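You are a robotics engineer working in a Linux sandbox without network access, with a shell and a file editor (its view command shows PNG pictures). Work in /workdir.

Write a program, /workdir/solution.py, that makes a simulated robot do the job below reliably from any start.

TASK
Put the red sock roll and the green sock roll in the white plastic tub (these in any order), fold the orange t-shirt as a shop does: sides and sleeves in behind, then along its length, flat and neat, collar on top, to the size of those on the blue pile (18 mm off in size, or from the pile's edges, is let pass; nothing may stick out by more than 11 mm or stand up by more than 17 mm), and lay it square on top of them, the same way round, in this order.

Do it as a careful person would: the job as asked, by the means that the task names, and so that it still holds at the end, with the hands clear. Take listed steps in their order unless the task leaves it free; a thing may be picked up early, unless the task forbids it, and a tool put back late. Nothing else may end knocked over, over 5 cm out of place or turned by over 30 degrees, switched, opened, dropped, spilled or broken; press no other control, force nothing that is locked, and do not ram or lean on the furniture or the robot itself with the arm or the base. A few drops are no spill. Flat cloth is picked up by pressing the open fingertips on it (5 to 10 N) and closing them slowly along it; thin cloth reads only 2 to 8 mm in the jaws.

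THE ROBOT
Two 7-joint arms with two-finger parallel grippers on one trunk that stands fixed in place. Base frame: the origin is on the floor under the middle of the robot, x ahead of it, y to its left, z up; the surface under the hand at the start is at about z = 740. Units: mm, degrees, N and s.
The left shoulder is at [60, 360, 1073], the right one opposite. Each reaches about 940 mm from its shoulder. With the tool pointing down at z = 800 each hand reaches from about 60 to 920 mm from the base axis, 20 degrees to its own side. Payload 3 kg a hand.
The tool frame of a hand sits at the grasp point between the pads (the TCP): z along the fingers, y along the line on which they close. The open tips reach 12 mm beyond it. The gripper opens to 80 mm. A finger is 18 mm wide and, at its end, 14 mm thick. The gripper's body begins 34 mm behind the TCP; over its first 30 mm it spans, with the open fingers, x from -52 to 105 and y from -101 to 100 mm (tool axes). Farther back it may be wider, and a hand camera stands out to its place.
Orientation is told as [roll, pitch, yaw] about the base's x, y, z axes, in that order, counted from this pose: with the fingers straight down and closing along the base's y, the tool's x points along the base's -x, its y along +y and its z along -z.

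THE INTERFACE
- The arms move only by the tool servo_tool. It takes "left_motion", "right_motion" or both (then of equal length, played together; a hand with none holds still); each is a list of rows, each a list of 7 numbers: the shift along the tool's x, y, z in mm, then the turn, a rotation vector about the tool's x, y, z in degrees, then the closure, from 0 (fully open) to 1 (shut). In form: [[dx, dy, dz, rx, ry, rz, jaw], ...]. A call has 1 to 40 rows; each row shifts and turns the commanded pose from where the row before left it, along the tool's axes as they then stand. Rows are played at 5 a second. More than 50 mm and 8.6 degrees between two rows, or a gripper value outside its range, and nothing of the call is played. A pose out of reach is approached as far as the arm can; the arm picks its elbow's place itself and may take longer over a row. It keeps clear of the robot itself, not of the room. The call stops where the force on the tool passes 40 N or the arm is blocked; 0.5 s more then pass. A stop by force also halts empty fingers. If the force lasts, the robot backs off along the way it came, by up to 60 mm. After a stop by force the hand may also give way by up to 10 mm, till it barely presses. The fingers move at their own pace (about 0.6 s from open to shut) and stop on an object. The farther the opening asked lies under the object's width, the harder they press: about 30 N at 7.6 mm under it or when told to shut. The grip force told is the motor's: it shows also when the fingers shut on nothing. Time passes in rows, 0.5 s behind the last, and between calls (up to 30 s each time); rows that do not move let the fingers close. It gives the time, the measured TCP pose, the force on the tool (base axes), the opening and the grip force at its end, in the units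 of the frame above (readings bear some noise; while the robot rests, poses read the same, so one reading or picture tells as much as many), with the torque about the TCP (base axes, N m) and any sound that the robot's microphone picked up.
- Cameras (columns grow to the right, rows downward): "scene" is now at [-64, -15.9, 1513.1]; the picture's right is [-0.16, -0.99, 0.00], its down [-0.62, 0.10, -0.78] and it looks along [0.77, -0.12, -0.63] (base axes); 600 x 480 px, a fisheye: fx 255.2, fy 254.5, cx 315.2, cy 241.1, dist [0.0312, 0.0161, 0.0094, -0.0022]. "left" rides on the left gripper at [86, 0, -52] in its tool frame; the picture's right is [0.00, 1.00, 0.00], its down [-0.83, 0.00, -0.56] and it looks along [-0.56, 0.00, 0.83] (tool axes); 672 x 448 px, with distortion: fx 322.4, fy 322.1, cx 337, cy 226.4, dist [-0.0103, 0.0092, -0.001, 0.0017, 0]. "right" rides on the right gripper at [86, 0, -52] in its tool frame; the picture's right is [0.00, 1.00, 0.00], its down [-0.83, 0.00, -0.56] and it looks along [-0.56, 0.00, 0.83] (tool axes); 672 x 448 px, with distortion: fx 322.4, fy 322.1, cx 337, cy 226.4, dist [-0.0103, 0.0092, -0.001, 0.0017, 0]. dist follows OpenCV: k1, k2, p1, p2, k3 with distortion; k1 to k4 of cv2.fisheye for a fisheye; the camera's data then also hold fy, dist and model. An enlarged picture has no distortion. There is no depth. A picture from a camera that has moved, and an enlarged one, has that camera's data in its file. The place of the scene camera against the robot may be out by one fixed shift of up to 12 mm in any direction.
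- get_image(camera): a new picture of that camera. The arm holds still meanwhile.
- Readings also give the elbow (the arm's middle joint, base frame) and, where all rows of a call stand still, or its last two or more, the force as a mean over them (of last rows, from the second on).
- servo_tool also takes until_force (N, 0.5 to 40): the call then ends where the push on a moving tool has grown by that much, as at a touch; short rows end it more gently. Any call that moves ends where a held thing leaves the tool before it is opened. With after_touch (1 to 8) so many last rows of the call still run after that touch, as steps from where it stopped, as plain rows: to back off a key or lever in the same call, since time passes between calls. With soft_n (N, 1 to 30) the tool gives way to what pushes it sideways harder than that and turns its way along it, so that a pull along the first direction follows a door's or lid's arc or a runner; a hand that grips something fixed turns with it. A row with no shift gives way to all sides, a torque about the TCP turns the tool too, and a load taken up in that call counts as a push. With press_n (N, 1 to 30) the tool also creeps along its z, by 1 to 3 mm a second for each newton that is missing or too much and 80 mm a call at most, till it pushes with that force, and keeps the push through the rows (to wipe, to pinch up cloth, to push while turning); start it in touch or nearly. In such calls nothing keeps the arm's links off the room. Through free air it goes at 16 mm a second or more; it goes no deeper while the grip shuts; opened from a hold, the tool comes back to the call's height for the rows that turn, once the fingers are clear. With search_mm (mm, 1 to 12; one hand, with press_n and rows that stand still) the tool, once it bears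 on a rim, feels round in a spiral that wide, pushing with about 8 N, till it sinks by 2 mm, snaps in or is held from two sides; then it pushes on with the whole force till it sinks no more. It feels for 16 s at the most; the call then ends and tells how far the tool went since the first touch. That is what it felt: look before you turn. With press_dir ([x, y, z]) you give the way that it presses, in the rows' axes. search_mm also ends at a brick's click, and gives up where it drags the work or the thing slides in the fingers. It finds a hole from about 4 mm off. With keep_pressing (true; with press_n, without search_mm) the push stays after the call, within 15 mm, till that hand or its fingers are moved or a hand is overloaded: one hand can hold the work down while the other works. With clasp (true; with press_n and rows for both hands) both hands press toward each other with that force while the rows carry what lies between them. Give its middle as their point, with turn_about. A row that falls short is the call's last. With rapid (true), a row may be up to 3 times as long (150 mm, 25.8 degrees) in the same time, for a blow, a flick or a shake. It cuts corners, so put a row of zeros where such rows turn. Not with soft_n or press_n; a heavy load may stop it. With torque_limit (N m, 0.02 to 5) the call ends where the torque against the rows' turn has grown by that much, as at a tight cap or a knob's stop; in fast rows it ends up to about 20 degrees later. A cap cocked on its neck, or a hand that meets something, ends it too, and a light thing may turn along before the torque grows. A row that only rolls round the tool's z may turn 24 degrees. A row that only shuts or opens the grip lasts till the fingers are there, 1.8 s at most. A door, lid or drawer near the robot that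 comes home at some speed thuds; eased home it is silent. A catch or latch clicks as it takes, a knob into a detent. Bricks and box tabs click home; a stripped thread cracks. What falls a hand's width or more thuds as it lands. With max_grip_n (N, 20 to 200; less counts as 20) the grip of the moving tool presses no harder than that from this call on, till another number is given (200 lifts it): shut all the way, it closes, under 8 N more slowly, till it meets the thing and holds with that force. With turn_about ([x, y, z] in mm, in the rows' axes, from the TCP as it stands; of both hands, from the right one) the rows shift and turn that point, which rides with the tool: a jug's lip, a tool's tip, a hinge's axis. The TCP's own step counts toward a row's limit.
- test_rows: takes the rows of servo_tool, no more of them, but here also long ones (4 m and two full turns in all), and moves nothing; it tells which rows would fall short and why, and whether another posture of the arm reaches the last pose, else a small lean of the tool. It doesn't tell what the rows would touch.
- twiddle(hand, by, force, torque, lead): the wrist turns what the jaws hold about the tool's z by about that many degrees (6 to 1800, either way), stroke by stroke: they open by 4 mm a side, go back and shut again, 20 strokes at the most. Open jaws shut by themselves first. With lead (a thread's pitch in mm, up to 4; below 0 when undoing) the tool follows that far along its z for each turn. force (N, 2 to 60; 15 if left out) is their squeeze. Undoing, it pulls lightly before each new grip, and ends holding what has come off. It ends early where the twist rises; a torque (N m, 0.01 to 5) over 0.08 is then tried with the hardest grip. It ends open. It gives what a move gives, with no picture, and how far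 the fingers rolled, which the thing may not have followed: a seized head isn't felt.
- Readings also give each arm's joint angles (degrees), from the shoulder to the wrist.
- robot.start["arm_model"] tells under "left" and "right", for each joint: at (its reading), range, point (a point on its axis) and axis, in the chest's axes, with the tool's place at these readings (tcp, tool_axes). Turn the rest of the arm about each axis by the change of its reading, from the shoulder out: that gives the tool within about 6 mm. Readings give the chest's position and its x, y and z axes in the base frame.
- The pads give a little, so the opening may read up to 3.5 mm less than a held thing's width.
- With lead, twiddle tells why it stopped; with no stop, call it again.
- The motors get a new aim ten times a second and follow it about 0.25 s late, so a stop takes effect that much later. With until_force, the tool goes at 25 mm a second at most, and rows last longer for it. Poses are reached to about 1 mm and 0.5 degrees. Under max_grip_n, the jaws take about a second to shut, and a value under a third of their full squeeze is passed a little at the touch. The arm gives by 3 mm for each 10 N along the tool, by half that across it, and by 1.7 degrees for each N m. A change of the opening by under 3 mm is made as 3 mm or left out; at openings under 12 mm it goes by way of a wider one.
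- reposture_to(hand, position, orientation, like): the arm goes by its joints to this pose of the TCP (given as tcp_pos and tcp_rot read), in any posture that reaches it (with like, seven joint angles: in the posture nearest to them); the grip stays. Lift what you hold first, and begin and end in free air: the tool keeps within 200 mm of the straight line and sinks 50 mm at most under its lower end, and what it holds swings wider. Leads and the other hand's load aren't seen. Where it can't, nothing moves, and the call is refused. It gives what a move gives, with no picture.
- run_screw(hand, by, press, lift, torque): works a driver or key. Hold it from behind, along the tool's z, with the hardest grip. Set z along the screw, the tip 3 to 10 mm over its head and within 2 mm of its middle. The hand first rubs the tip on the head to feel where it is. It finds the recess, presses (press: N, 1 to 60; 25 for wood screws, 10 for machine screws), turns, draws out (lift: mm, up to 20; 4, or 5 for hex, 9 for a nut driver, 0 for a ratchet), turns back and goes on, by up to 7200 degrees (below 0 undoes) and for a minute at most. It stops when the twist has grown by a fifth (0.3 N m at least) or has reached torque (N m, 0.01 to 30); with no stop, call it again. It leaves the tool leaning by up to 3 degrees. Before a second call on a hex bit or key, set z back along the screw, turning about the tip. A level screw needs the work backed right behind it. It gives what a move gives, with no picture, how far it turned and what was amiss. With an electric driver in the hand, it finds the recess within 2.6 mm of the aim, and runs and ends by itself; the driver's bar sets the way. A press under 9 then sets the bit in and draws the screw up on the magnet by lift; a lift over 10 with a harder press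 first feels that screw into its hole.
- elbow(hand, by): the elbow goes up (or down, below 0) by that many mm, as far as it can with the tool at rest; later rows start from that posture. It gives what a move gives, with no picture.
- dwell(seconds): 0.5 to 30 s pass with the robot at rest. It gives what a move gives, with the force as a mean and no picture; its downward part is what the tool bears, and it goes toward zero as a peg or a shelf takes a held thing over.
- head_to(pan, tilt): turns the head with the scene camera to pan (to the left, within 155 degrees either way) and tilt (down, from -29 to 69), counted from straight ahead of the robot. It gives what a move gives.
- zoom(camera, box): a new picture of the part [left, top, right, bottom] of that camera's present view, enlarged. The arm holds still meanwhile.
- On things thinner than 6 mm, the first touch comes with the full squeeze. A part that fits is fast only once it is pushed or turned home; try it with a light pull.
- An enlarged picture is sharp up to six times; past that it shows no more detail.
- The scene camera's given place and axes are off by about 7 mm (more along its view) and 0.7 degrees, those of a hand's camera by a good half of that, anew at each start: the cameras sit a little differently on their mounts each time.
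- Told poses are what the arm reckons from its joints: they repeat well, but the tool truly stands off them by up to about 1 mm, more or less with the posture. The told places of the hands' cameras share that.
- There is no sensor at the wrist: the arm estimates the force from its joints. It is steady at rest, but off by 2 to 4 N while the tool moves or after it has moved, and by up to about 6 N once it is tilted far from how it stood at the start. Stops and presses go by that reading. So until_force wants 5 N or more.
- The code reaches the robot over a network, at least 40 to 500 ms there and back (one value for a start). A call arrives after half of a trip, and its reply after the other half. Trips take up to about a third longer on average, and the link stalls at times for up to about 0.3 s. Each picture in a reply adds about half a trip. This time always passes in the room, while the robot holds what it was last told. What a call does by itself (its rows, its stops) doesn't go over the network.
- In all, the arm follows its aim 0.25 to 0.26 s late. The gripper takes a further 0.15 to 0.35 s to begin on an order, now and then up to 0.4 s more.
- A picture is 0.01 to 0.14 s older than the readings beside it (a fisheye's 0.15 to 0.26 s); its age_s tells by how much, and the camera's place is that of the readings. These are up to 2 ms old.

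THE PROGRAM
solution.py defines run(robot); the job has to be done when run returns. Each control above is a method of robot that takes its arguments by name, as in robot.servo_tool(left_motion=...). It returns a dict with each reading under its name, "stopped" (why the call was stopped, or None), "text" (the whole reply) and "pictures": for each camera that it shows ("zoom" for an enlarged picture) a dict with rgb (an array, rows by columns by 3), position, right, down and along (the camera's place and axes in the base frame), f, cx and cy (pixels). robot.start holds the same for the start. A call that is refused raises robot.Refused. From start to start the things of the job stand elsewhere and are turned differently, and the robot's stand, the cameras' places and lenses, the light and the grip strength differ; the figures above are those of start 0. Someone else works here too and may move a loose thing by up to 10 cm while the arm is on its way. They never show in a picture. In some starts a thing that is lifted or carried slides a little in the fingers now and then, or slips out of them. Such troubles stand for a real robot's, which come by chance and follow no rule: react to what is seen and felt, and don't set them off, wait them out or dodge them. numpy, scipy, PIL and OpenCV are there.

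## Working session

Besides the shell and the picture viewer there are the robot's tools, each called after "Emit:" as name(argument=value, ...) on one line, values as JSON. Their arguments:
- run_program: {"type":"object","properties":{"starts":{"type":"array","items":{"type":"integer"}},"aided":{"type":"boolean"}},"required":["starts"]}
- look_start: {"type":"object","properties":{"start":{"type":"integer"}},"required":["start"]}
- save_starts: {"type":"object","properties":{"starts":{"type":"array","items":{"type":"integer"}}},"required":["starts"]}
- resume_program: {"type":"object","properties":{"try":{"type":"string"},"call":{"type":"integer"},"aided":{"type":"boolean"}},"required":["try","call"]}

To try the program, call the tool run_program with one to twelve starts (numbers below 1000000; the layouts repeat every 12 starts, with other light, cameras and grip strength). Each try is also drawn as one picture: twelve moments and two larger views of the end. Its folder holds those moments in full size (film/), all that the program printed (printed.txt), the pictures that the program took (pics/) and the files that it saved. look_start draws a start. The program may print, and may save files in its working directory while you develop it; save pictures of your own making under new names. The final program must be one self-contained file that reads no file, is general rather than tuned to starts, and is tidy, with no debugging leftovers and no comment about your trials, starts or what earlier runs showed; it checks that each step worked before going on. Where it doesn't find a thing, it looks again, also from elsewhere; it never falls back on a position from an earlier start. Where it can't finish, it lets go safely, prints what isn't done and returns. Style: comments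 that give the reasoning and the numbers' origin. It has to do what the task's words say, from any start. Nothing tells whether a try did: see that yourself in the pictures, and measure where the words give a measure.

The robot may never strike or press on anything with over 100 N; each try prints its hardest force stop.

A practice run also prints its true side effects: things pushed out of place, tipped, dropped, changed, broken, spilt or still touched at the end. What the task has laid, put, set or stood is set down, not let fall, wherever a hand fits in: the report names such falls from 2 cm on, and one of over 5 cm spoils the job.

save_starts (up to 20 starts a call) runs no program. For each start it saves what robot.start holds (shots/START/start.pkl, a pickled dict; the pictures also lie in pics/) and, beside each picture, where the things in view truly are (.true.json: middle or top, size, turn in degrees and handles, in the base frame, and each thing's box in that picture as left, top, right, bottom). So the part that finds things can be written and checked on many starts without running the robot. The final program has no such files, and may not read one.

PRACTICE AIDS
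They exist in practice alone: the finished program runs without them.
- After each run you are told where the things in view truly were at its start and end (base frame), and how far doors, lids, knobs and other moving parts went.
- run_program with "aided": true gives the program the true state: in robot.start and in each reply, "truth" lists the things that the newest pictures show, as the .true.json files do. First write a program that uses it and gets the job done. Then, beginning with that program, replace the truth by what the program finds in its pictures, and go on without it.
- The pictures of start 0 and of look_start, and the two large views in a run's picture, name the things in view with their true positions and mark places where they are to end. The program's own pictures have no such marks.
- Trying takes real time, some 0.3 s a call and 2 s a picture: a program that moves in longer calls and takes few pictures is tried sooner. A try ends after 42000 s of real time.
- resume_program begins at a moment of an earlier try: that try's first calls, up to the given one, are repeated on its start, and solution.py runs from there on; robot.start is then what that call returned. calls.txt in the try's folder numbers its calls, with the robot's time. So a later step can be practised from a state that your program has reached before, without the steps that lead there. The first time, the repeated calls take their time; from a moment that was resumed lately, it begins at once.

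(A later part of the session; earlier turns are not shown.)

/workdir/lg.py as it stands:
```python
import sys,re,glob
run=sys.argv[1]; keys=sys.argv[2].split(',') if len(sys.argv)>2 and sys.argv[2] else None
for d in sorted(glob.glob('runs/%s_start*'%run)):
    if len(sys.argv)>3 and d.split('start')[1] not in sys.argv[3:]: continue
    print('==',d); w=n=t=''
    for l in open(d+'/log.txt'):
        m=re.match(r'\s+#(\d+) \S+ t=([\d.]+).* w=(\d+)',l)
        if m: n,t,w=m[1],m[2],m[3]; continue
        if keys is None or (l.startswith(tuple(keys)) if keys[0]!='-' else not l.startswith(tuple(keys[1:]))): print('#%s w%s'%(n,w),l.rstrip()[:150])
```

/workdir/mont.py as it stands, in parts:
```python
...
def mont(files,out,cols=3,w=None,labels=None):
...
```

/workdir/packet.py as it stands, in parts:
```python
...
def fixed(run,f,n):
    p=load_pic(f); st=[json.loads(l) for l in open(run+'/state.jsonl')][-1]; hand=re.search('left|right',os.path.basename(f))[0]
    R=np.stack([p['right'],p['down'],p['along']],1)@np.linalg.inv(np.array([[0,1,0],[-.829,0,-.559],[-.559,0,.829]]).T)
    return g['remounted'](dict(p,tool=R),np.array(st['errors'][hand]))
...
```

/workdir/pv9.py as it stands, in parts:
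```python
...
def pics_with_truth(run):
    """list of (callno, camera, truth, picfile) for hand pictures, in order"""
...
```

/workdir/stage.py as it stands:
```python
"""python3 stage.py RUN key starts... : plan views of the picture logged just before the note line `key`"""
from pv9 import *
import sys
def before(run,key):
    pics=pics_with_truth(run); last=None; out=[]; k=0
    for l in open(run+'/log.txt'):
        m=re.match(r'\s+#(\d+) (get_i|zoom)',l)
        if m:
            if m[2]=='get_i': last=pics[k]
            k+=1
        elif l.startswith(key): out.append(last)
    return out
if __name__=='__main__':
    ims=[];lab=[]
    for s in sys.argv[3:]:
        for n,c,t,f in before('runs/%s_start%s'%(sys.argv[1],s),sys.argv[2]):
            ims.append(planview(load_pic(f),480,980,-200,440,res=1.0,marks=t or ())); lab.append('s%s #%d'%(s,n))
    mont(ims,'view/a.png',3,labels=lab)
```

```bash
cd /workdir && python3 lg.py 029 "variant,stacked,nudge,square,skyline,CHECK,CUTOFF,FAILED,NO REDO,The ,let_go,DONE" 16 17 18 19 32 33 34 35 | cut -c1-110; cat packet.py | head -50; cat t_sd.py
```

```text
== runs/029_start16
#1 w2 variant 16 -4 20 35.0
#162 w6275 stacked [[ 665.1 -188.4] 6.6 240x220] [[ 673.3 -202.7] 4.7 232x210] 368.0
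#162 w6275 nudge 14.915 -1.0 -6.985 14.915
#165 w6339 stacked [[ 664.6 -188.9] 7.0 240x217] [[ 673.3 -202.7] 4.7 232x210] 375.0
#165 w6339 nudge 14.462 -1.0 -7.463 14.462
#168 w6410 stacked [[ 665.2 -190.1] 6.9 241x216] [[ 673.3 -202.7] 4.7 232x210] 343.0
#168 w6410 nudge 13.204 -1.0 -6.983 13.204
#171 w6474 stacked [[ 665.1 -191. ] 6.8 241x217] [[ 673.3 -202.7] 4.7 232x210] 333.0
#171 w6474 square [-7.0, 14.0, 7.0, -9.0] 2.176 0.1
#185 w6805 skyline 32.0 74.0 65.0 [-128.0, -0.0]
#203 w7311 skyline 32.0 39.0 39.0 [-128.0, -108.0]
#221 w7798 skyline 33.0 40.0 40.0 [-128.0, -105.0]
#239 w8277 skyline 34.0 40.0 40.0 [-128.0, -102.0]
#257 w8733 skyline 36.0 42.0 42.0 [-128.0, -102.0]
#275 w9202 skyline 38.0 41.0 41.0 [-128.0, -105.0]
#275 w9202 The shirt is tidied again: a part of the folded shirt stands up
#280 w9227 stacked [[ 675.7 -185. ] 6.5 242x216] [[ 673.3 -202.7] 4.7 232x210] 352.0
#280 w9227 nudge 17.508 -1.0 3.917 17.508
#283 w9307 stacked [[ 674.8 -185.8] 6.5 241x214] [[ 673.3 -202.7] 4.7 232x210] 356.0
#283 w9307 nudge 16.797 -1.0 2.942 16.797
#286 w9376 stacked [[ 675.7 -190.5] 6.5 243x214] [[ 673.4 -204.1] 4.6 232x210] 271.0
#286 w9376 nudge 13.355 -1.0 3.42 13.355
#289 w9441 stacked [[ 675.4 -190.5] 6.2 242x215] [[ 673.4 -204.1] 4.6 232x210] 257.0
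#289 w9441 square [4.0, 14.0, -3.0, -10.0] 1.688 0.1
#303 w9792 skyline 32.0 37.0 37.0 [-127.0, -108.0]
#321 w10262 skyline 32.0 40.0 40.0 [-128.0, -102.0]
#328 w10513 CUTOFF
== runs/029_start17
#1 w3 variant 17 -4 20 38.0
#162 w6322 stacked [[ 671.3 -188. ] 4.5 236x217] [[ 681.8 -199.9] 3.9 231x208] 678.0
#162 w6322 nudge 12.612 -1.0 -9.632 12.612
#165 w6386 stacked [[ 670.1 -189.8] 3.9 234x216] [[ 681.8 -199.9] 3.9 231x208] 639.0
#165 w6386 nudge 10.981 0.0 -10.981 10.881
#168 w6453 stacked [[ 677.1 -188.2] 5.0 235x215] [[ 684.2 -199.8] 3.8 231x208] 611.0
#168 w6453 nudge 12.014 -1.0 -6.38 12.014
#171 w6509 stacked [[ 676.2 -190. ] 4.2 231x215] [[ 684.8 -199.7] 3.7 231x208] 609.0
#171 w6509 square [-13.0, 11.0, 3.0, -10.0] 0.53 0.094
#185 w6839 skyline 32.0 39.0 39.0 [-124.0, -108.0]
#203 w7278 skyline 32.0 40.0 40.0 [-128.0, -102.0]
#221 w7714 skyline 33.0 40.0 39.0 [-128.0, -102.0]
#239 w8180 skyline 34.0 42.0 42.0 [-128.0, -105.0]
#257 w8627 skyline 36.0 41.0 41.0 [-128.0, -45.0]
#275 w9068 skyline 38.0 42.0 42.0 [-128.0, -48.0]
#275 w9068 The shirt is tidied again: a part of the folded shirt stands up
#280 w9094 stacked [[ 682.1 -183.8] 3.4 238x213] [[ 694.1 -199. ] 4.3 231x208] 720.0
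#280 w9094 nudge 16.127 -1.0 -10.843 16.127
#283 w9164 stacked [[ 682.4 -186. ] 2.9 235x214] [[ 694.5 -199. ] 4.3 231x208] 737.0
#283 w9164 nudge 13.853 -1.0 -11.048 13.853
#286 w9223 stacked [[ 683.3 -185.4] 2.2 234x214] [[ 694.6 -199. ] 4.3 231x208] 716.0
#286 w9223 nudge 14.41 -1.0 -10.229 14.41
#289 w9287 stacked [[ 682.8 -187.1] 2.2 233x214] [[ 694.6 -199. ] 4.3 231x208] 697.0
#289 w9287 square [-13.0, 13.0, 9.0, -14.0] -2.01 0.087
#303 w9613 skyline 32.0 74.0 74.0 [-128.0, 9.0]
#321 w10095 skyline 32.0 37.0 36.0 [-127.0, -111.0]
#332 w10513 CUTOFF
== runs/029_start18
#1 w3 variant 18 -4 -15 35.0
#171 w6231 stacked [[ 677.5 -233.6] 4.8 237x212] [[ 684.9 -215.8] 4.5 232x207] 520.0
#171 w6231 nudge 17.154 1.0 -8.769 -17.154
#174 w6312 stacked [[ 676.3 -232.5] 4.8 237x210] [[ 684.9 -215.8] 4.5 232x207] 550.0
#174 w6312 nudge 15.975 1.0 -9.894 -15.975
#177 w6375 stacked [[ 676.4 -232.6] 5.0 236x210] [[ 684.9 -215.8] 4.5 232x207] 576.0
#177 w6375 nudge 16.041 1.0 -9.815 -16.041
#180 w6449 stacked [[ 676.3 -232.9] 4.9 237x210] [[ 684.9 -215.8] 4.5 232x207] 530.0
#180 w6449 square [-12.0, -18.0, 8.0, 14.0] 0.389 0.099
#194 w6787 skyline 32.0 74.0 74.0 [-128.0, 9.0]
#212 w7268 skyline 32.0 74.0 74.0 [-127.0, 3.0]
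#230 w7776 skyline 33.0 74.0 74.0 [-128.0, 9.0]
#248 w8297 skyline 34.0 74.0 74.0 [-124.0, 15.0]
#266 w8796 skyline 36.0 74.0 73.0 [-128.0, 6.0]
#284 w9295 skyline 38.0 74.0 74.0 [-128.0, 6.0]
#284 w9295 The shirt is tidied again: a part of the folded shirt stands up
#289 w9324 stacked [[ 681.1 -228.6] 7.8 238x214] [[ 690.  -213.8] 5.1 232x207] 236.0
#289 w9324 nudge 14.009 1.0 -10.186 -14.009
#292 w9383 stacked [[ 681.  -228.4] 8.0 238x214] [[ 690.2 -213.8] 5.1 232x207] 264.0
#292 w9383 nudge 13.798 1.0 -10.5 -13.798
#295 w9442 stacked [[ 680.4 -228.2] 7.6 237x213] [[ 690.2 -213.6] 5.1 232x207] 297.0
#295 w9442 nudge 13.607 1.0 -10.992 -13.607
#298 w9506 stacked [[ 681.2 -228.5] 7.7 238x213] [[ 690.2 -213.6] 5.1 232x207] 290.0
#298 w9506 square [-10.0, -11.0, 9.0, 10.0] 2.582 0.099
#312 w9871 skyline 32.0 74.0 74.0 [-128.0, 6.0]
#330 w10390 skyline 32.0 74.0 74.0 [-128.0, 12.0]
#333 w10502 CUTOFF
== runs/029_start19
#1 w2 variant 19 -4 -15 38.0
#170 w5724 stacked [[ 675.3 -232.1] 6.4 233x214] [[ 685.2 -208.1] 4.1 232x208] 699.0
#170 w5724 nudge 23.261 1.0 -11.591 -23.261
#173 w5817 stacked [[ 674. -228.] 5.1 234x211] [[ 685.2 -208.1] 4.1 232x208] 658.0
#173 w5817 nudge 19.045 1.0 -12.625 -19.045
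#176 w5904 stacked [[ 674.6 -227.6] 6.2 234x209] [[ 685.2 -208.1] 4.1 232x208] 628.0
#176 w5904 nudge 18.709 1.0 -11.993 -18.709
#179 w5984 stacked [[ 673.6 -224.9] 5.6 234x210] [[ 685.1 -206.6] 4.4 232x208] 715.0
#179 w5984 square [-15.0, -18.0, 10.0, 15.0] 1.154 0.097
#193 w6327 skyline 32.0 74.0 74.0 [-125.0, 12.0]
#211 w6765 skyline 32.0 74.0 74.0 [-128.0, -6.0]
#229 w7217 skyline 33.0 74.0 72.0 [-128.0, 9.0]
#247 w7696 skyline 34.0 74.0 74.0 [-127.0, 6.0]
#265 w8174 skyline 36.0 74.0 74.0 [-122.0, 3.0]
#283 w8604 skyline 38.0 74.0 74.0 [-127.0, -3.0]
#283 w8604 The shirt is tidied again: a part of the folded shirt stands up
#288 w8626 stacked [[ 676.6 -227.3] 7.7 236x216] [[ 687.3 -206.1] 4.7 232x208] 593.0
#288 w8626 nudge 20.26 1.0 -12.357 -20.26
#291 w8719 stacked [[ 676.7 -225.9] 7.4 237x215] [[ 687.3 -205.8] 4.8 232x208] 602.0
#291 w8719 nudge 19.117 1.0 -12.187 -19.117
#294 w8806 stacked [[ 676.2 -225.8] 7.7 237x216] [[ 687.2 -205.1] 4.9 232x208] 623.0
#294 w8806 nudge 19.7 1.0 -12.734 -19.7
#297 w8891 stacked [[ 676.4 -225.5] 7.4 237x214] [[ 687.2 -205.1] 4.9 232x208] 597.0
#297 w8891 square [-12.0, -16.0, 12.0, 16.0] 2.511 0.099
#311 w9193 skyline 32.0 74.0 74.0 [-121.0, 12.0]
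#329 w9620 skyline 32.0 74.0 74.0 [-128.0, -3.0]
#347 w10112 skyline 33.0 74.0 74.0 [-128.0, -3.0]
#358 w10524 CUTOFF
== runs/029_start32
#1 w4 variant 32 -4 3 35.0
#170 w6372 stacked [[ 690.4 -212.7] -2.5 236x221] [[ 690.3 -211.9] 2.5 230x205] 0.0
#170 w6372 nudge 0.762 1.0 0.055 -0.762
#172 w6375 stacked [[ 691.4 -212.5] -2.4 237x221] [[ 690.3 -211.9] 2.5 230x205] 0.0
#172 w6375 square [3.0, 11.0, 0.0, -3.0] -4.926 0.098
#186 w6702 skyline 32.0 68.0 60.0 [-5.0, -108.0]
#204 w7170 skyline 32.0 37.0 37.0 [-128.0, -60.0]
#222 w7660 skyline 33.0 38.0 38.0 [-127.0, -57.0]
#240 w8163 skyline 34.0 38.0 38.0 [-128.0, -108.0]
#258 w8636 skyline 36.0 39.0 39.0 [-127.0, -57.0]
#276 w9100 skyline 38.0 74.0 74.0 [-127.0, 6.0]
#276 w9100 The shirt is tidied again: a part of the folded shirt stands up
#281 w9127 stacked [[ 691.5 -211.2] -1.1 239x213] [[ 690.3 -211.9] 2.5 230x205] 0.0
#281 w9127 nudge 0.705 -1.0 1.275 0.705
#283 w9133 stacked [[ 692.2 -211. ] -1.0 241x213] [[ 690.3 -211.9] 2.5 230x205] 0.0
#283 w9133 square [4.0, 6.0, 2.0, -2.0] -3.513 0.099
#297 w9453 skyline 32.0 38.0 37.0 [-128.0, -114.0]
#315 w9936 skyline 32.0 37.0 37.0 [-128.0, -108.0]
#333 w10401 skyline 33.0 38.0 38.0 [-128.0, -111.0]
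#336 w10502 CUTOFF
== runs/029_start33
#1 w3 variant 33 -4 3 38.0
#162 w6869 stacked [[ 691.8 -207.8] 0.0 237x216] [[ 684.8 -205.2] 3.9 231x209] 0.0
#162 w6869 nudge 2.993 1.0 6.734 -2.993
#164 w6875 stacked [[ 691.8 -207.8] 0.0 237x216] [[ 684.8 -205.2] 3.9 231x209] 0.0
#164 w6875 square [5.0, 4.0, -7.0, 5.0] -3.945 0.099
#178 w7287 skyline 32.0 74.0 65.0 [-128.0, -3.0]
#196 w7869 skyline 32.0 74.0 59.0 [-113.0, -111.0]
#214 w8460 skyline 33.0 74.0 64.0 [-125.0, 9.0]
#232 w9043 skyline 34.0 74.0 65.0 [-127.0, 3.0]
#250 w9597 skyline 36.0 74.0 67.0 [-127.0, 3.0]
#268 w10155 skyline 38.0 74.0 69.0 [-128.0, 6.0]
#268 w10155 The shirt is tidied again: a part of the folded shirt stands up
#273 w10192 stacked [[ 704.5 -201.8] 0.0 242x216] [[ 684.8 -205.2] 3.9 231x209] 0.0
#273 w10192 nudge 2.116 -1.0 19.867 2.116
#275 w10198 stacked [[ 703.  -201.7] 0.0 241x216] [[ 684.8 -205.2] 3.9 231x209] 0.0
#275 w10198 square [23.0, 9.0, -17.0, 2.0] -3.945 0.098
#282 w10512 CUTOFF
== runs/029_start34
#1 w2 variant 34 -4 3 35.0
#171 w6107 stacked [[ 660.8 -214.1] 6.4 238x217] [[ 670.4 -212.1] 3.8 233x207] 124.0
#171 w6107 nudge 9.723 0.0 -9.723 -1.343
#174 w6174 stacked [[ 661.8 -214.7] 5.9 236x216] [[ 670.4 -212.1] 3.8 233x207] 103.0
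#174 w6174 nudge 8.747 0.0 -8.747 -1.973
#177 w6232 stacked [[ 661.7 -214.2] 6.5 235x217] [[ 670.4 -212.1] 3.8 233x207] 115.0
#177 w6232 nudge 8.844 0.0 -8.844 -1.501
#180 w6281 stacked [[ 661.7 -214.3] 6.3 235x217] [[ 670.4 -212.1] 3.8 233x207] 134.0
#180 w6281 square [-10.0, -4.0, 6.0, 6.0] 2.526 0.094
#194 w6588 skyline 32.0 74.0 74.0 [-124.0, 6.0]
#212 w7036 skyline 32.0 74.0 70.0 [-125.0, -6.0]
#230 w7455 skyline 33.0 74.0 71.0 [-128.0, -9.0]
#248 w7875 skyline 34.0 74.0 74.0 [-128.0, -6.0]
#266 w8375 skyline 36.0 74.0 74.0 [-128.0, -3.0]
#284 w8865 skyline 38.0 74.0 74.0 [-128.0, -3.0]
#284 w8865 The shirt is tidied again: a part of the folded shirt stands up
#289 w8891 stacked [[ 651.6 -217.2] 5.4 224x214] [[ 678.2 -211.6] 4.2 233x207] 2496.0
#289 w8891 nudge 26.892 0.0 -26.892 -3.734
#292 w8992 stacked [[ 662.4 -217.1] 5.0 220x213] [[ 687.1 -210.9] 4.1 233x207] 2451.0
#292 w8992 nudge 24.988 0.0 -24.988 -4.364
#295 w9093 stacked [[ 675.5 -214.6] 4.5 219x213] [[ 699.9 -210.2] 3.4 233x207] 2377.0
#295 w9093 nudge 24.601 0.0 -24.601 -2.967
#298 w9187 stacked [[ 687.4 -214.6] 4.4 219x214] [[ 713.2 -209.4] 3.4 233x207] 2347.0
#298 w9187 square [-36.0, -3.0, 15.0, 4.0] 0.974 0.095
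#298 w9187 CHECK FAILED the shirt does not lie square on the pile
#312 w9500 skyline 32.0 74.0 74.0 [-128.0, 9.0]
#330 w10042 skyline 32.0 74.0 74.0 [-128.0, 9.0]
#342 w10526 CUTOFF
== runs/029_start35
#1 w4 variant 35 -4 3 38.0
#159 w5994 stacked [[ 674.  -207.5] 4.6 236x217] [[ 677.7 -203.6] 3.7 230x208] 0.0
#159 w5994 nudge 3.933 0.0 -3.933 -3.586
#161 w5999 stacked [[ 674.5 -207.8] 4.8 237x216] [[ 677.7 -203.6] 3.7 230x208] 0.0
#161 w5999 square [-5.0, -2.0, 1.0, 5.0] 1.032 0.097
#175 w6355 skyline 32.0 41.0 41.0 [-127.0, -102.0]
#193 w6800 skyline 32.0 40.0 40.0 [-127.0, -105.0]
#211 w7243 skyline 33.0 40.0 40.0 [-127.0, -105.0]
#229 w7690 skyline 34.0 41.0 41.0 [-127.0, -105.0]
#247 w8149 skyline 36.0 42.0 42.0 [-127.0, -105.0]
#265 w8602 skyline 38.0 42.0 42.0 [-127.0, -105.0]
#265 w8602 The shirt is tidied again: a part of the folded shirt stands up
#270 w8629 stacked [[ 685.7 -203.4] 6.3 239x214] [[ 677.7 -203.6] 3.7 230x208] 0.0
#270 w8629 nudge 0.299 1.0 7.962 -0.299
#272 w8632 stacked [[ 685.9 -203.1] 6.3 239x213] [[ 677.7 -203.6] 3.7 230x208] 0.0
#272 w8632 square [9.0, 2.0, -11.0, 3.0] 2.546 0.096
#286 w8947 skyline 32.0 41.0 41.0 [-127.0, -102.0]
#304 w9378 skyline 32.0 40.0 40.0 [-127.0, -105.0]
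#322 w9830 skyline 33.0 40.0 40.0 [-127.0, -105.0]
#340 w10247 skyline 34.0 41.0 41.0 [-127.0, -105.0]
#348 w10521 CUTOFF
"""python3 packet.py RUN starts... : plan of the packet on the pile"""
from stage import *
import json
def fixed(run,f,n):
    p=load_pic(f); st=[json.loads(l) for l in open(run+'/state.jsonl')][-1]; hand=re.search('left|right',os.path.basename(f))[0]
    R=np.stack([p['right'],p['down'],p['along']],1)@np.linalg.inv(np.array([[0,1,0],[-.829,0,-.559],[-.559,0,.829]]).T)
    return g['remounted'](dict(p,tool=R),np.array(st['errors'][hand]))
def line(run,n): return [l for l in open(run+'/log.txt') if l.startswith('  #%d '%n)][0]
if __name__=='__main__':
    ims=[];lab=[]
    for s in sys.argv[2:]:
        run='runs/%s_start%s'%(sys.argv[1],s)
        for n,c,t,f in before(run,'packet'):
            l=line(run,n); m=re.search(r'BLUE (\[.*?\]) (\S+)',l); c0=ast.literal_eval(m[1]) if m else [668,-250]
            im=planview(fixed(run,f,n),c0[0]-150,c0[0]+170,c0[1]-160,c0[1]+160,z=792,res=0.7,marks=t or ())
            if m:
                b=g['Box'](c0,float(m[2]),215,244,0).corners(); cv2.polylines(im,[np.c_[(c0[1]+160-b[:,1])/0.7,(c0[0]+170-b[:,0])/0.7].astype(np.int32)],True,(255,0,0),1)
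            tz=re.search(r'top (\d+)',l); ims.append(im); lab.append('s%s top %s'%(s,tz[1] if tz else ''))
    mont(ims,'view/a.png',4,labels=lab)
from packet import *
ims=[];lab=[]
for s in sys.argv[1:]:
    run='runs/028_start%s'%s
    for n,c,t,f in before(run,'side')+before(run,'heap'):
        p=fixed(run,f,n); im=p['rgb'].copy()
        o=g['coloured'](p,'orange')>0.5; b=g['coloured'](p,'blue')>0.5
        for m,col in ((o,(255,255,0)),(b,(0,255,255))):
            cs,_=cv2.findContours(m.astype(np.uint8),cv2.RETR_LIST,cv2.CHAIN_APPROX_NONE); cv2.drawContours(im,cs,-1,col,1)
        ims.append(cv2.resize(im[::-1,::-1],None,fx=.7,fy=.7,interpolation=cv2.INTER_AREA)); lab.append('s%s #%d z%.0f'%(s,n,p['position'][2]))
mont(ims,'view/a.png',4,labels=lab)
```

```bash
cd /workdir && cat > t_sd3.py <<'E'
from packet import *
import glob
def sides(run,k=0):
    """the three side pictures before the k-th skyline note"""
    L=open(run+'/log.txt').read().split('\n'); idx=[i for i,l in enumerate(L) if l.startswith('skyline')][k]
    ns=[int(re.match(r'\s+#(\d+)',l)[1]) for l in L[:idx] if ' get_i' in l][-3:]
    allp=pics_with_truth(run); d={n:(c,t,f) for n,c,t,f in allp}
    top=[int(re.search(r' top (\d+)',l)[1])-781 for l in L[:idx] if ' get_i' in l and 'TRUTH' in l][-1]
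    return [(n,fixed(run,d[n][2],n)) for n in ns],top
if __name__=='__main__':
  ims=[];lab=[]
  for s in sys.argv[1:]:
    s,k=(s.split(':')+['0'])[:2]
    run='runs/029_start%s'%s
    P,top=sides(run,int(k))
    for n,p in P:
        im=p['rgb'].copy()
        m=g['coloured'](p,'warm')>0.5
        cs,_=cv2.findContours(m.astype(np.uint8),cv2.RETR_LIST,cv2.CHAIN_APPROX_NONE); cv2.drawContours(im,cs,-1,(0,255,0),1)
        ims.append(cv2.resize(im[::-1,::-1],None,fx=.85,fy=.85,interpolation=cv2.INTER_AREA)[:260]); lab.append('s%s #%d z%.0f top %d'%(s,n,p['position'][2]-781,top))
  mont(ims,'view/a.png',3,labels=lab)
E
python3 t_sd3.py 18 35 34 32:1
```

```text
(no output)
```

View /workdir/view/a.png

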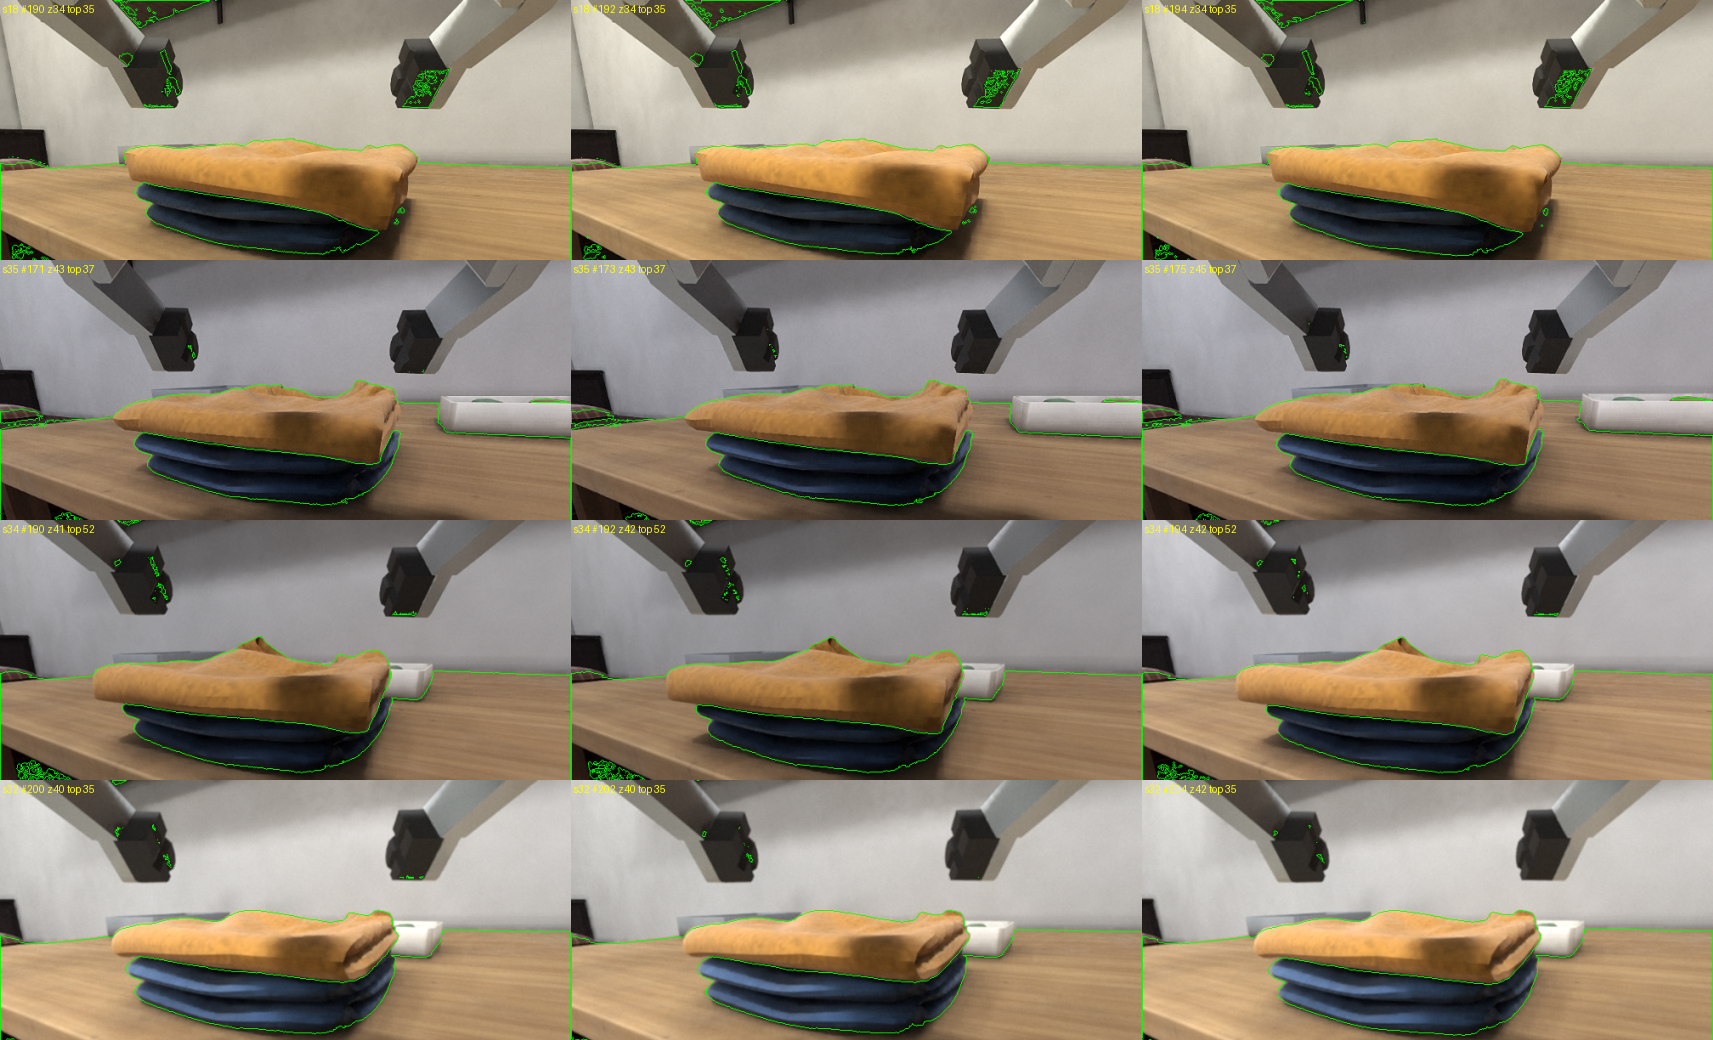

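```bash
cd /workdir && for s in 18 35; do grep -n -m1 -B14 -A12 "^skyline" runs/029_start$s/log.txt | cut -c1-330 | sed 's/TRUTH.*top/top/'; done
```

```text
209-  #181 servo t=464.6(+3.3) w=6457 9r  R[ 607 -155  843][0 0 5] w0.0 F[-2  0  0] e[ 260 -289 1321] 
210-  #182 servo t=465.8(+1.2) w=6482 3r  R[ 608 -154  813][0 0 5] w0.0 F[-2 -1  1] e[ 275 -283 1306] 
211-  #183 servo t=467.6(+1.8) w=6567 6r press_n R[ 609 -154  801][0 0 5] w0.0 F[-7 -3 21] e[ 282 -280 1299] 
212-  #184 servo t=469.1(+1.5) w=6617 4r  R[ 606 -154  864][0 0 5] w0.0 F[-1 -1  0] e[ 250 -293 1330] 
213-  #185 servo t=470.9(+1.8) w=6621 5r  R[ 619 -290  843][0 0 4] w0.0 F[-1  0 -1] e[ 259 -333 1330] 
214-  #186 servo t=472.1(+1.2) w=6644 3r  R[ 618 -289  813][0 0 5] w0.0 F[-1  0  0] e[ 276 -331 1316] 
215-  #187 servo t=473.9(+1.8) w=6723 6r press_n R[ 619 -289  801][0 0 4] w0.0 F[-6 -1 19] e[ 282 -329 1310] 
216-  #188 servo t=475.3(+1.4) w=6772 4r  R[ 618 -290  863][0 0 5] w0.0 F[ 0  0 -1] e[ 247 -334 1340] 
217-  #189 servo t=478.0(+2.7) w=6778 7r  R[ 531 -316  839][  1 -46  32] w79.8 F[ 0 -3  1] e[ 225 -580 1249] 
218-  #190 get_i t=478.0(+0.0) w=6780 right top 816 open 0.27 CORNERS [[781, -131, 792], [563, -140, 805], [571, -343, 780], [804, -309, 785]] BLUE [687.0, -213.0] -86.0
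219-  #191 servo t=479.1(+1.1) w=6782 4r  R[ 531 -316  838][  1 -46  32] w79.8 F[ 0 -4  1] e[ 224 -582 1247] right hand out of reach, approached as far as the arm can: row 1 (row 1: joint 6 at its end (1 is at the shoulder); short by 24.0 mm and 8.0 degrees)
220-  #192 get_i t=479.1(+0.0) w=6783 right top 816 open 0.27 CORNERS [[781, -131, 792], [563, -140, 805], [571, -343, 780], [804, -309, 785]] BLUE [687.0, -213.0] -86.0
221-  #193 servo t=480.2(+1.1) w=6785 7r  R[ 531 -314  839][  1 -46  32] w79.8 F[ 0 -4  1] e[ 228 -571 1258] right hand out of reach, approached as far as the arm can: row 1 (row 1: joint 6 at its end (1 is at the shoulder); short by 24.0 mm and 8.0 degrees)
222-  #194 get_i t=480.2(+0.0) w=6787 right top 816 open 0.27 CORNERS [[781, -131, 792], [563, -140, 805], [571, -343, 780], [804, -309, 785]] BLUE [687.0, -213.0] -86.0
223:skyline 32.0 74.0 74.0 [-128.0, 9.0]
224-pat [-113.0, 25.0]
225-  #195 servo t=483.2(+3.0) w=6793 9r  R[ 589 -199  843][0 0 4] w0.0 F[-1 -1 -1] e[ 249 -310 1335] 
226-  #196 servo t=484.4(+1.2) w=6814 3r  R[ 589 -199  814][0 0 4] w0.0 F[-1  0  2] e[ 267 -310 1321] 
227-  #197 servo t=486.2(+1.8) w=6888 6r press_n R[ 590 -198  801][0 0 5] w0.0 F[-7 -3 21] e[ 275 -310 1314] 
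228-  #198 servo t=487.7(+1.5) w=6932 4r  R[ 587 -198  864][0 0 4] w0.0 F[-1  0 -1] e[ 236 -316 1344] 
229-pat [-82.0, 62.0]
230-  #199 servo t=489.0(+1.3) w=6935 3r  R[ 599 -159  843][0 0 4] w0.0 F[-1 -1  1] e[ 259 -301 1326] 
231-  #200 servo t=490.2(+1.2) w=6957 3r  R[ 598 -160  813][0 0 4] w0.0 F[-1  0  1] e[ 274 -297 1311] 
232-  #201 servo t=492.1(+1.9) w=7041 6r press_n R[ 600 -160  801][0 0 4] w0.0 F[-4 -1 18] e[ 281 -294 1304] 
233-  #202 servo t=493.5(+1.4) w=7093 4r  R[ 598 -161  863][0 0 5] w0.0 F[-2  0  0] e[ 248 -305 1334] 
234-pat [35.0, -112.0]
235-  #203 servo t=495.3(+1.8) w=7098 6r  R[ 726 -294  845][0 0 4] w0.0 F[-2  0  0] e[ 317 -343 1273] 
186-  #162 servo t=389.1(+3.0) w=6007 9r  R[ 601 -140  843][0 0 4] w0.0 F[-1  1 -2] e[ 260 -288 1321] 
187-  #163 servo t=390.2(+1.1) w=6037 3r  R[ 602 -141  814][0 0 4] w0.0 F[ 0  1 -2] e[ 274 -283 1307] 
188-  #164 servo t=392.0(+1.8) w=6131 6r press_n R[ 604 -140  801][ 0 -1  4] w0.0 F[-4 -2 18] e[ 281 -280 1300] 
189-  #165 servo t=393.4(+1.4) w=6191 4r  R[ 600 -141  863][0 0 4] w0.0 F[ 0  0 -1] e[ 250 -292 1330] 
190-  #166 servo t=395.2(+1.8) w=6196 5r  R[ 611 -276  843][0 0 4] w0.0 F[-2  1 -1] e[ 255 -332 1334] 
191-  #167 servo t=396.4(+1.2) w=6215 3r  R[ 610 -276  813][0 0 4] w0.0 F[-1  0 -1] e[ 272 -330 1319] 
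192-  #168 servo t=398.1(+1.7) w=6297 6r press_n R[ 611 -276  800][0 0 4] w0.0 F[-6  0 18] e[ 280 -329 1312] 
193-  #169 servo t=399.7(+1.6) w=6341 4r  R[ 610 -277  864][0 0 4] w0.0 F[ 0  1 -2] e[ 243 -334 1342] 
194-  #170 servo t=401.9(+2.2) w=6347 7r  R[ 529 -298  838][  2 -41  28] w79.9 F[ 3 -2 -2] e[ 245 -528 1284] right hand out of reach, approached as far as the arm can: row 7 (row 7: joint 6 at its end (1 is at the shoulder); short by 9.0 mm and 5.0 degrees)
195-  #171 get_i t=401.9(+0.0) w=6348 right top 818 open 0.28 CORNERS [[779, -104, 792], [558, -110, 795], [566, -322, 784], [799, -299, 791]] BLUE [679.0, -202.0] -86.0
196-  #172 servo t=403.3(+1.4) w=6351 4r  R[ 530 -296  838][  2 -41  28] w71.8 F[ 4  0 -3] e[ 247 -516 1291] right hand out of reach, approached as far as the arm can: row 1 (row 1: joint 6 at its end (1 is at the shoulder); short by 21.0 mm and 6.0 degrees)
197-  #173 get_i t=403.3(+0.0) w=6352 right top 818 open 0.28 CORNERS [[779, -104, 792], [558, -110, 795], [566, -322, 784], [799, -299, 791]] BLUE [679.0, -202.0] -86.0
198-  #174 servo t=404.2(+0.9) w=6354 7r  R[ 530 -295  839][  3 -41  27] w71.8 F[ 3 -1 -3] e[ 247 -512 1293] right hand out of reach, approached as far as the arm can: row 1 (row 1: joint 6 at its end (1 is at the shoulder); short by 23.0 mm and 7.0 degrees)
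199-  #175 get_i t=404.2(+0.0) w=6355 right top 818 open 0.28 CORNERS [[779, -104, 792], [558, -110, 795], [566, -322, 784], [799, -299, 791]] BLUE [679.0, -202.0] -86.0
200:skyline 32.0 41.0 41.0 [-127.0, -102.0]
201-pat [-121.0, -101.0]
202-  #176 servo t=406.7(+2.5) w=6360 8r  R[ 588 -292  843][0 0 4] w0.0 F[ 0  1 -2] e[ 245 -359 1342] 
203-  #177 servo t=407.9(+1.2) w=6374 3r  R[ 589 -291  814][0 0 4] w0.0 F[ 1  1 -1] e[ 264 -360 1328] 
204-  #178 servo t=409.7(+1.8) w=6449 6r press_n R[ 590 -291  801][0 0 4] w0.0 F[-4 -1 19] e[ 272 -359 1321] 
205-  #179 servo t=411.1(+1.4) w=6491 4r  R[ 587 -292  864][0 0 4] w0.0 F[ 0  2 -2] e[ 230 -359 1352] 
206-pat [-121.0, -49.0]
207-  #180 servo t=412.4(+1.3) w=6494 3r  R[ 587 -258  843][0 0 4] w0.0 F[ 0  1 -1] e[ 247 -348 1341] 
208-  #181 servo t=413.6(+1.2) w=6508 3r  R[ 586 -259  813][0 0 4] w0.0 F[ 1  1 -1] e[ 265 -348 1327] 
209-  #182 servo t=415.4(+1.8) w=6584 6r press_n R[ 587 -259  800][0 0 4] w0.0 F[-4 -1 20] e[ 273 -346 1320] 
210-  #183 servo t=416.9(+1.5) w=6631 4r  R[ 585 -259  864][0 0 4] w0.0 F[-1  1 -1] e[ 233 -349 1350] 
211-pat [-21.0, -81.0]
212-  #184 servo t=418.3(+1.4) w=6635 4r  R[ 663 -286  843][0 0 4] w0.0 F[-1  0 -1] e[ 287 -358 1308] 
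```

```bash
cd /workdir && for s in 12 16; do grep -m1 -A22 "^nudge" runs/029_start$s/log.txt | cut -c1-260 | sed 's/TRUTH.*top/top/'; done; sed -n 1,3p runs/029_start12/calls.txt; tail -2 runs/029_start12/calls.txt | cut -c1-200
```

```text
nudge 22.797 0.0 -22.797 -2.182
  #172 servo t=426.1(+5.7) w=6094 19r  R[ 549 -216  873][ 0 -6  5] w79.9 F[-2  0 -1] e[ 198 -320 1367] 
  #173 servo t=428.8(+2.7) w=6101 6r  R[ 732 -206 1062][ 0 19  0] w79.9 F[ 0  0 -1] e[ 336 -304 1239] 
  #174 get_i t=428.8(+0.0) w=6103 right top 822 open 0.26 CORNERS [[776, -96, 785], [552, -120, 768], [580, -332, 773], [792, -298, 789]] BLUE [701.0, -202.0] -85.
stacked [[ 678.  -208.4] 7.4 222x214] [[ 696.6 -204.3] 4.9 231x205] 1182.0
nudge 18.933 0.0 -18.933 -2.482
  #175 servo t=433.5(+4.7) w=6189 18r  R[ 562 -216  873][ 0 -6  5] w79.9 F[-1  0 -1] e[ 206 -320 1362] 
  #176 servo t=435.6(+2.1) w=6198 6r  R[ 745 -203 1063][ 1 16  0] w79.9 F[ 0  0 -2] e[ 338 -305 1236] 
  #177 get_i t=435.6(+0.0) w=6200 right top 821 open 0.27 CORNERS [[789, -95, 786], [564, -120, 769], [592, -331, 773], [804, -298, 789]] BLUE [713.0, -201.0] -85.
stacked [[ 689.6 -207.3] 7.1 222x215] [[ 709.2 -203.1] 5.6 231x205] 1148.0
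nudge 19.859 0.0 -19.859 -2.267
  #178 servo t=440.5(+4.9) w=6278 19r  R[ 574 -218  872][ 0 -6  6] w79.9 F[ 0  0 -1] e[ 213 -320 1358] 
  #179 servo t=442.4(+1.9) w=6282 6r  R[ 757 -204 1064][ 1 13  0] w79.9 F[ 0 -1  0] e[ 339 -306 1235] 
  #180 get_i t=442.4(+0.0) w=6284 right top 821 open 0.27 CORNERS [[801, -93, 786], [576, -118, 769], [604, -329, 774], [816, -295, 789]] BLUE [725.0, -199.0] -85.
stacked [[ 702.  -205.2] 7.6 223x214] [[ 721.2 -201.8] 6.1 231x205] 1088.0
neat [[ 702.  -205.2] 7.6 223x214] 214.218 209.36 4.708 10.656
square [-30.0, 0.0, 8.0, 2.0] 1.536 0.098
CHECK FAILED the shirt does not lie square on the pile
  #181 servo t=445.3(+2.9) w=6291 9r  R[ 642 -141  842][0 0 6] w0.0 F[-2  0 -1] e[ 280 -285 1302] 
  #182 servo t=446.5(+1.2) w=6314 3r  R[ 643 -142  813][0 0 6] w0.0 F[-1 -2  0] e[ 294 -281 1287] 
  #183 servo t=448.3(+1.8) w=6395 6r press_n R[ 644 -142  801][0 0 6] w0.0 F[-5 -3 20] e[ 299 -279 1280] 
  #184 servo t=449.8(+1.5) w=6441 4r  R[ 641 -141  863][0 0 6] w0.0 F[ 0 -2 -2] e[ 271 -287 1311] 
  #185 servo t=451.5(+1.7) w=6445 5r  R[ 657 -277  842][0 0 6] w0.0 F[-1  0  0] e[ 281 -331 1312] 
nudge 14.915 -1.0 -6.985 14.915
  #163 servo t=414.3(+5.7) w=6330 23r  R[662 -69 873][ 0  6 95] w79.9 F[-1 -1  0] e[ 300 -280 1279] 
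  #164 servo t=418.2(+3.9) w=6338 12r  R[ 722 -202 1064][ 0 20  0] w79.9 F[ 0  1 -2] e[ 330 -305 1248] 
  #165 get_i t=418.2(+0.0) w=6339 right top 815 open 0.28 CORNERS [[772, -81, 791], [544, -93, 793], [565, -307, 798], [786, -278, 794]] BLUE [673.0, -202.0] -85.0
stacked [[ 664.6 -188.9] 7.0 240x217] [[ 673.3 -202.7] 4.7 232x210] 375.0
nudge 14.462 -1.0 -7.463 14.462
  #166 servo t=424.7(+6.5) w=6400 23r  R[663 -71 872][ 0  6 94] w79.9 F[-2  1  1] e[ 301 -280 1278] 
  #167 servo t=427.9(+3.2) w=6408 12r  R[ 723 -203 1061][ 0 20  0] w79.9 F[-1  1 -1] e[ 331 -306 1247] 
  #168 get_i t=427.9(+0.0) w=6410 right top 816 open 0.28 CORNERS [[772, -83, 791], [545, -94, 793], [564, -308, 797], [786, -280, 794]] BLUE [673.0, -204.0] -85.0
stacked [[ 665.2 -190.1] 6.9 241x216] [[ 673.3 -202.7] 4.7 232x210] 343.0
nudge 13.204 -1.0 -6.983 13.204
  #169 servo t=433.6(+5.7) w=6464 23r  R[662 -72 873][ 0  6 95] w79.9 F[ 0  0 -1] e[ 299 -281 1281] 
  #170 servo t=436.7(+3.1) w=6472 12r  R[ 724 -202 1063][ 0 20  0] w79.9 F[-4  0 -2] e[ 332 -304 1244] 
  #171 get_i t=436.7(+0.0) w=6474 right top 816 open 0.28 CORNERS [[772, -83, 790], [545, -94, 793], [564, -308, 797], [786, -280, 794]] BLUE [673.0, -204.0] -85.0
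stacked [[ 665.1 -191. ] 6.8 241x217] [[ 673.3 -202.7] 4.7 232x210] 333.0
neat [[ 665.1 -191. ] 6.8 241x217] 233.952 210.6 5.6 5.54
square [-7.0, 14.0, 7.0, -9.0] 2.176 0.1
  #172 servo t=439.8(+3.1) w=6481 9r  R[ 595 -141  843][0 0 5] w0.0 F[0 0 0] e[ 256 -288 1324] 
  #173 servo t=441.1(+1.3) w=6503 3r  R[ 596 -141  813][0 0 5] w0.0 F[-1  2  0] e[ 272 -282 1309] 
  #174 servo t=442.9(+1.8) w=6584 6r press_n R[ 598 -140  800][0 0 5] w0.0 F[-4 -1 19] e[ 278 -278 1302] 
  #175 servo t=444.4(+1.5) w=6632 4r  R[ 595 -142  865][0 0 5] w0.0 F[-1  1  0] e[ 245 -291 1333] 
  #176 servo t=446.1(+1.7) w=6637 5r  R[ 607 -277  844][0 0 5] w0.0 F[0 1 3] e[ 253 -331 1335] 
  #177 servo t=447.4(+1.3) w=6658 3r  R[ 607 -275  812][0 0 5] w0.0 F[-1  0  2] e[ 271 -328 1321] 
1 1.2 s head_to
2 3.2 s servo_tool
3 3.4 s get_image
331 661.7 s servo_tool
332 663.5 s servo_tool
```

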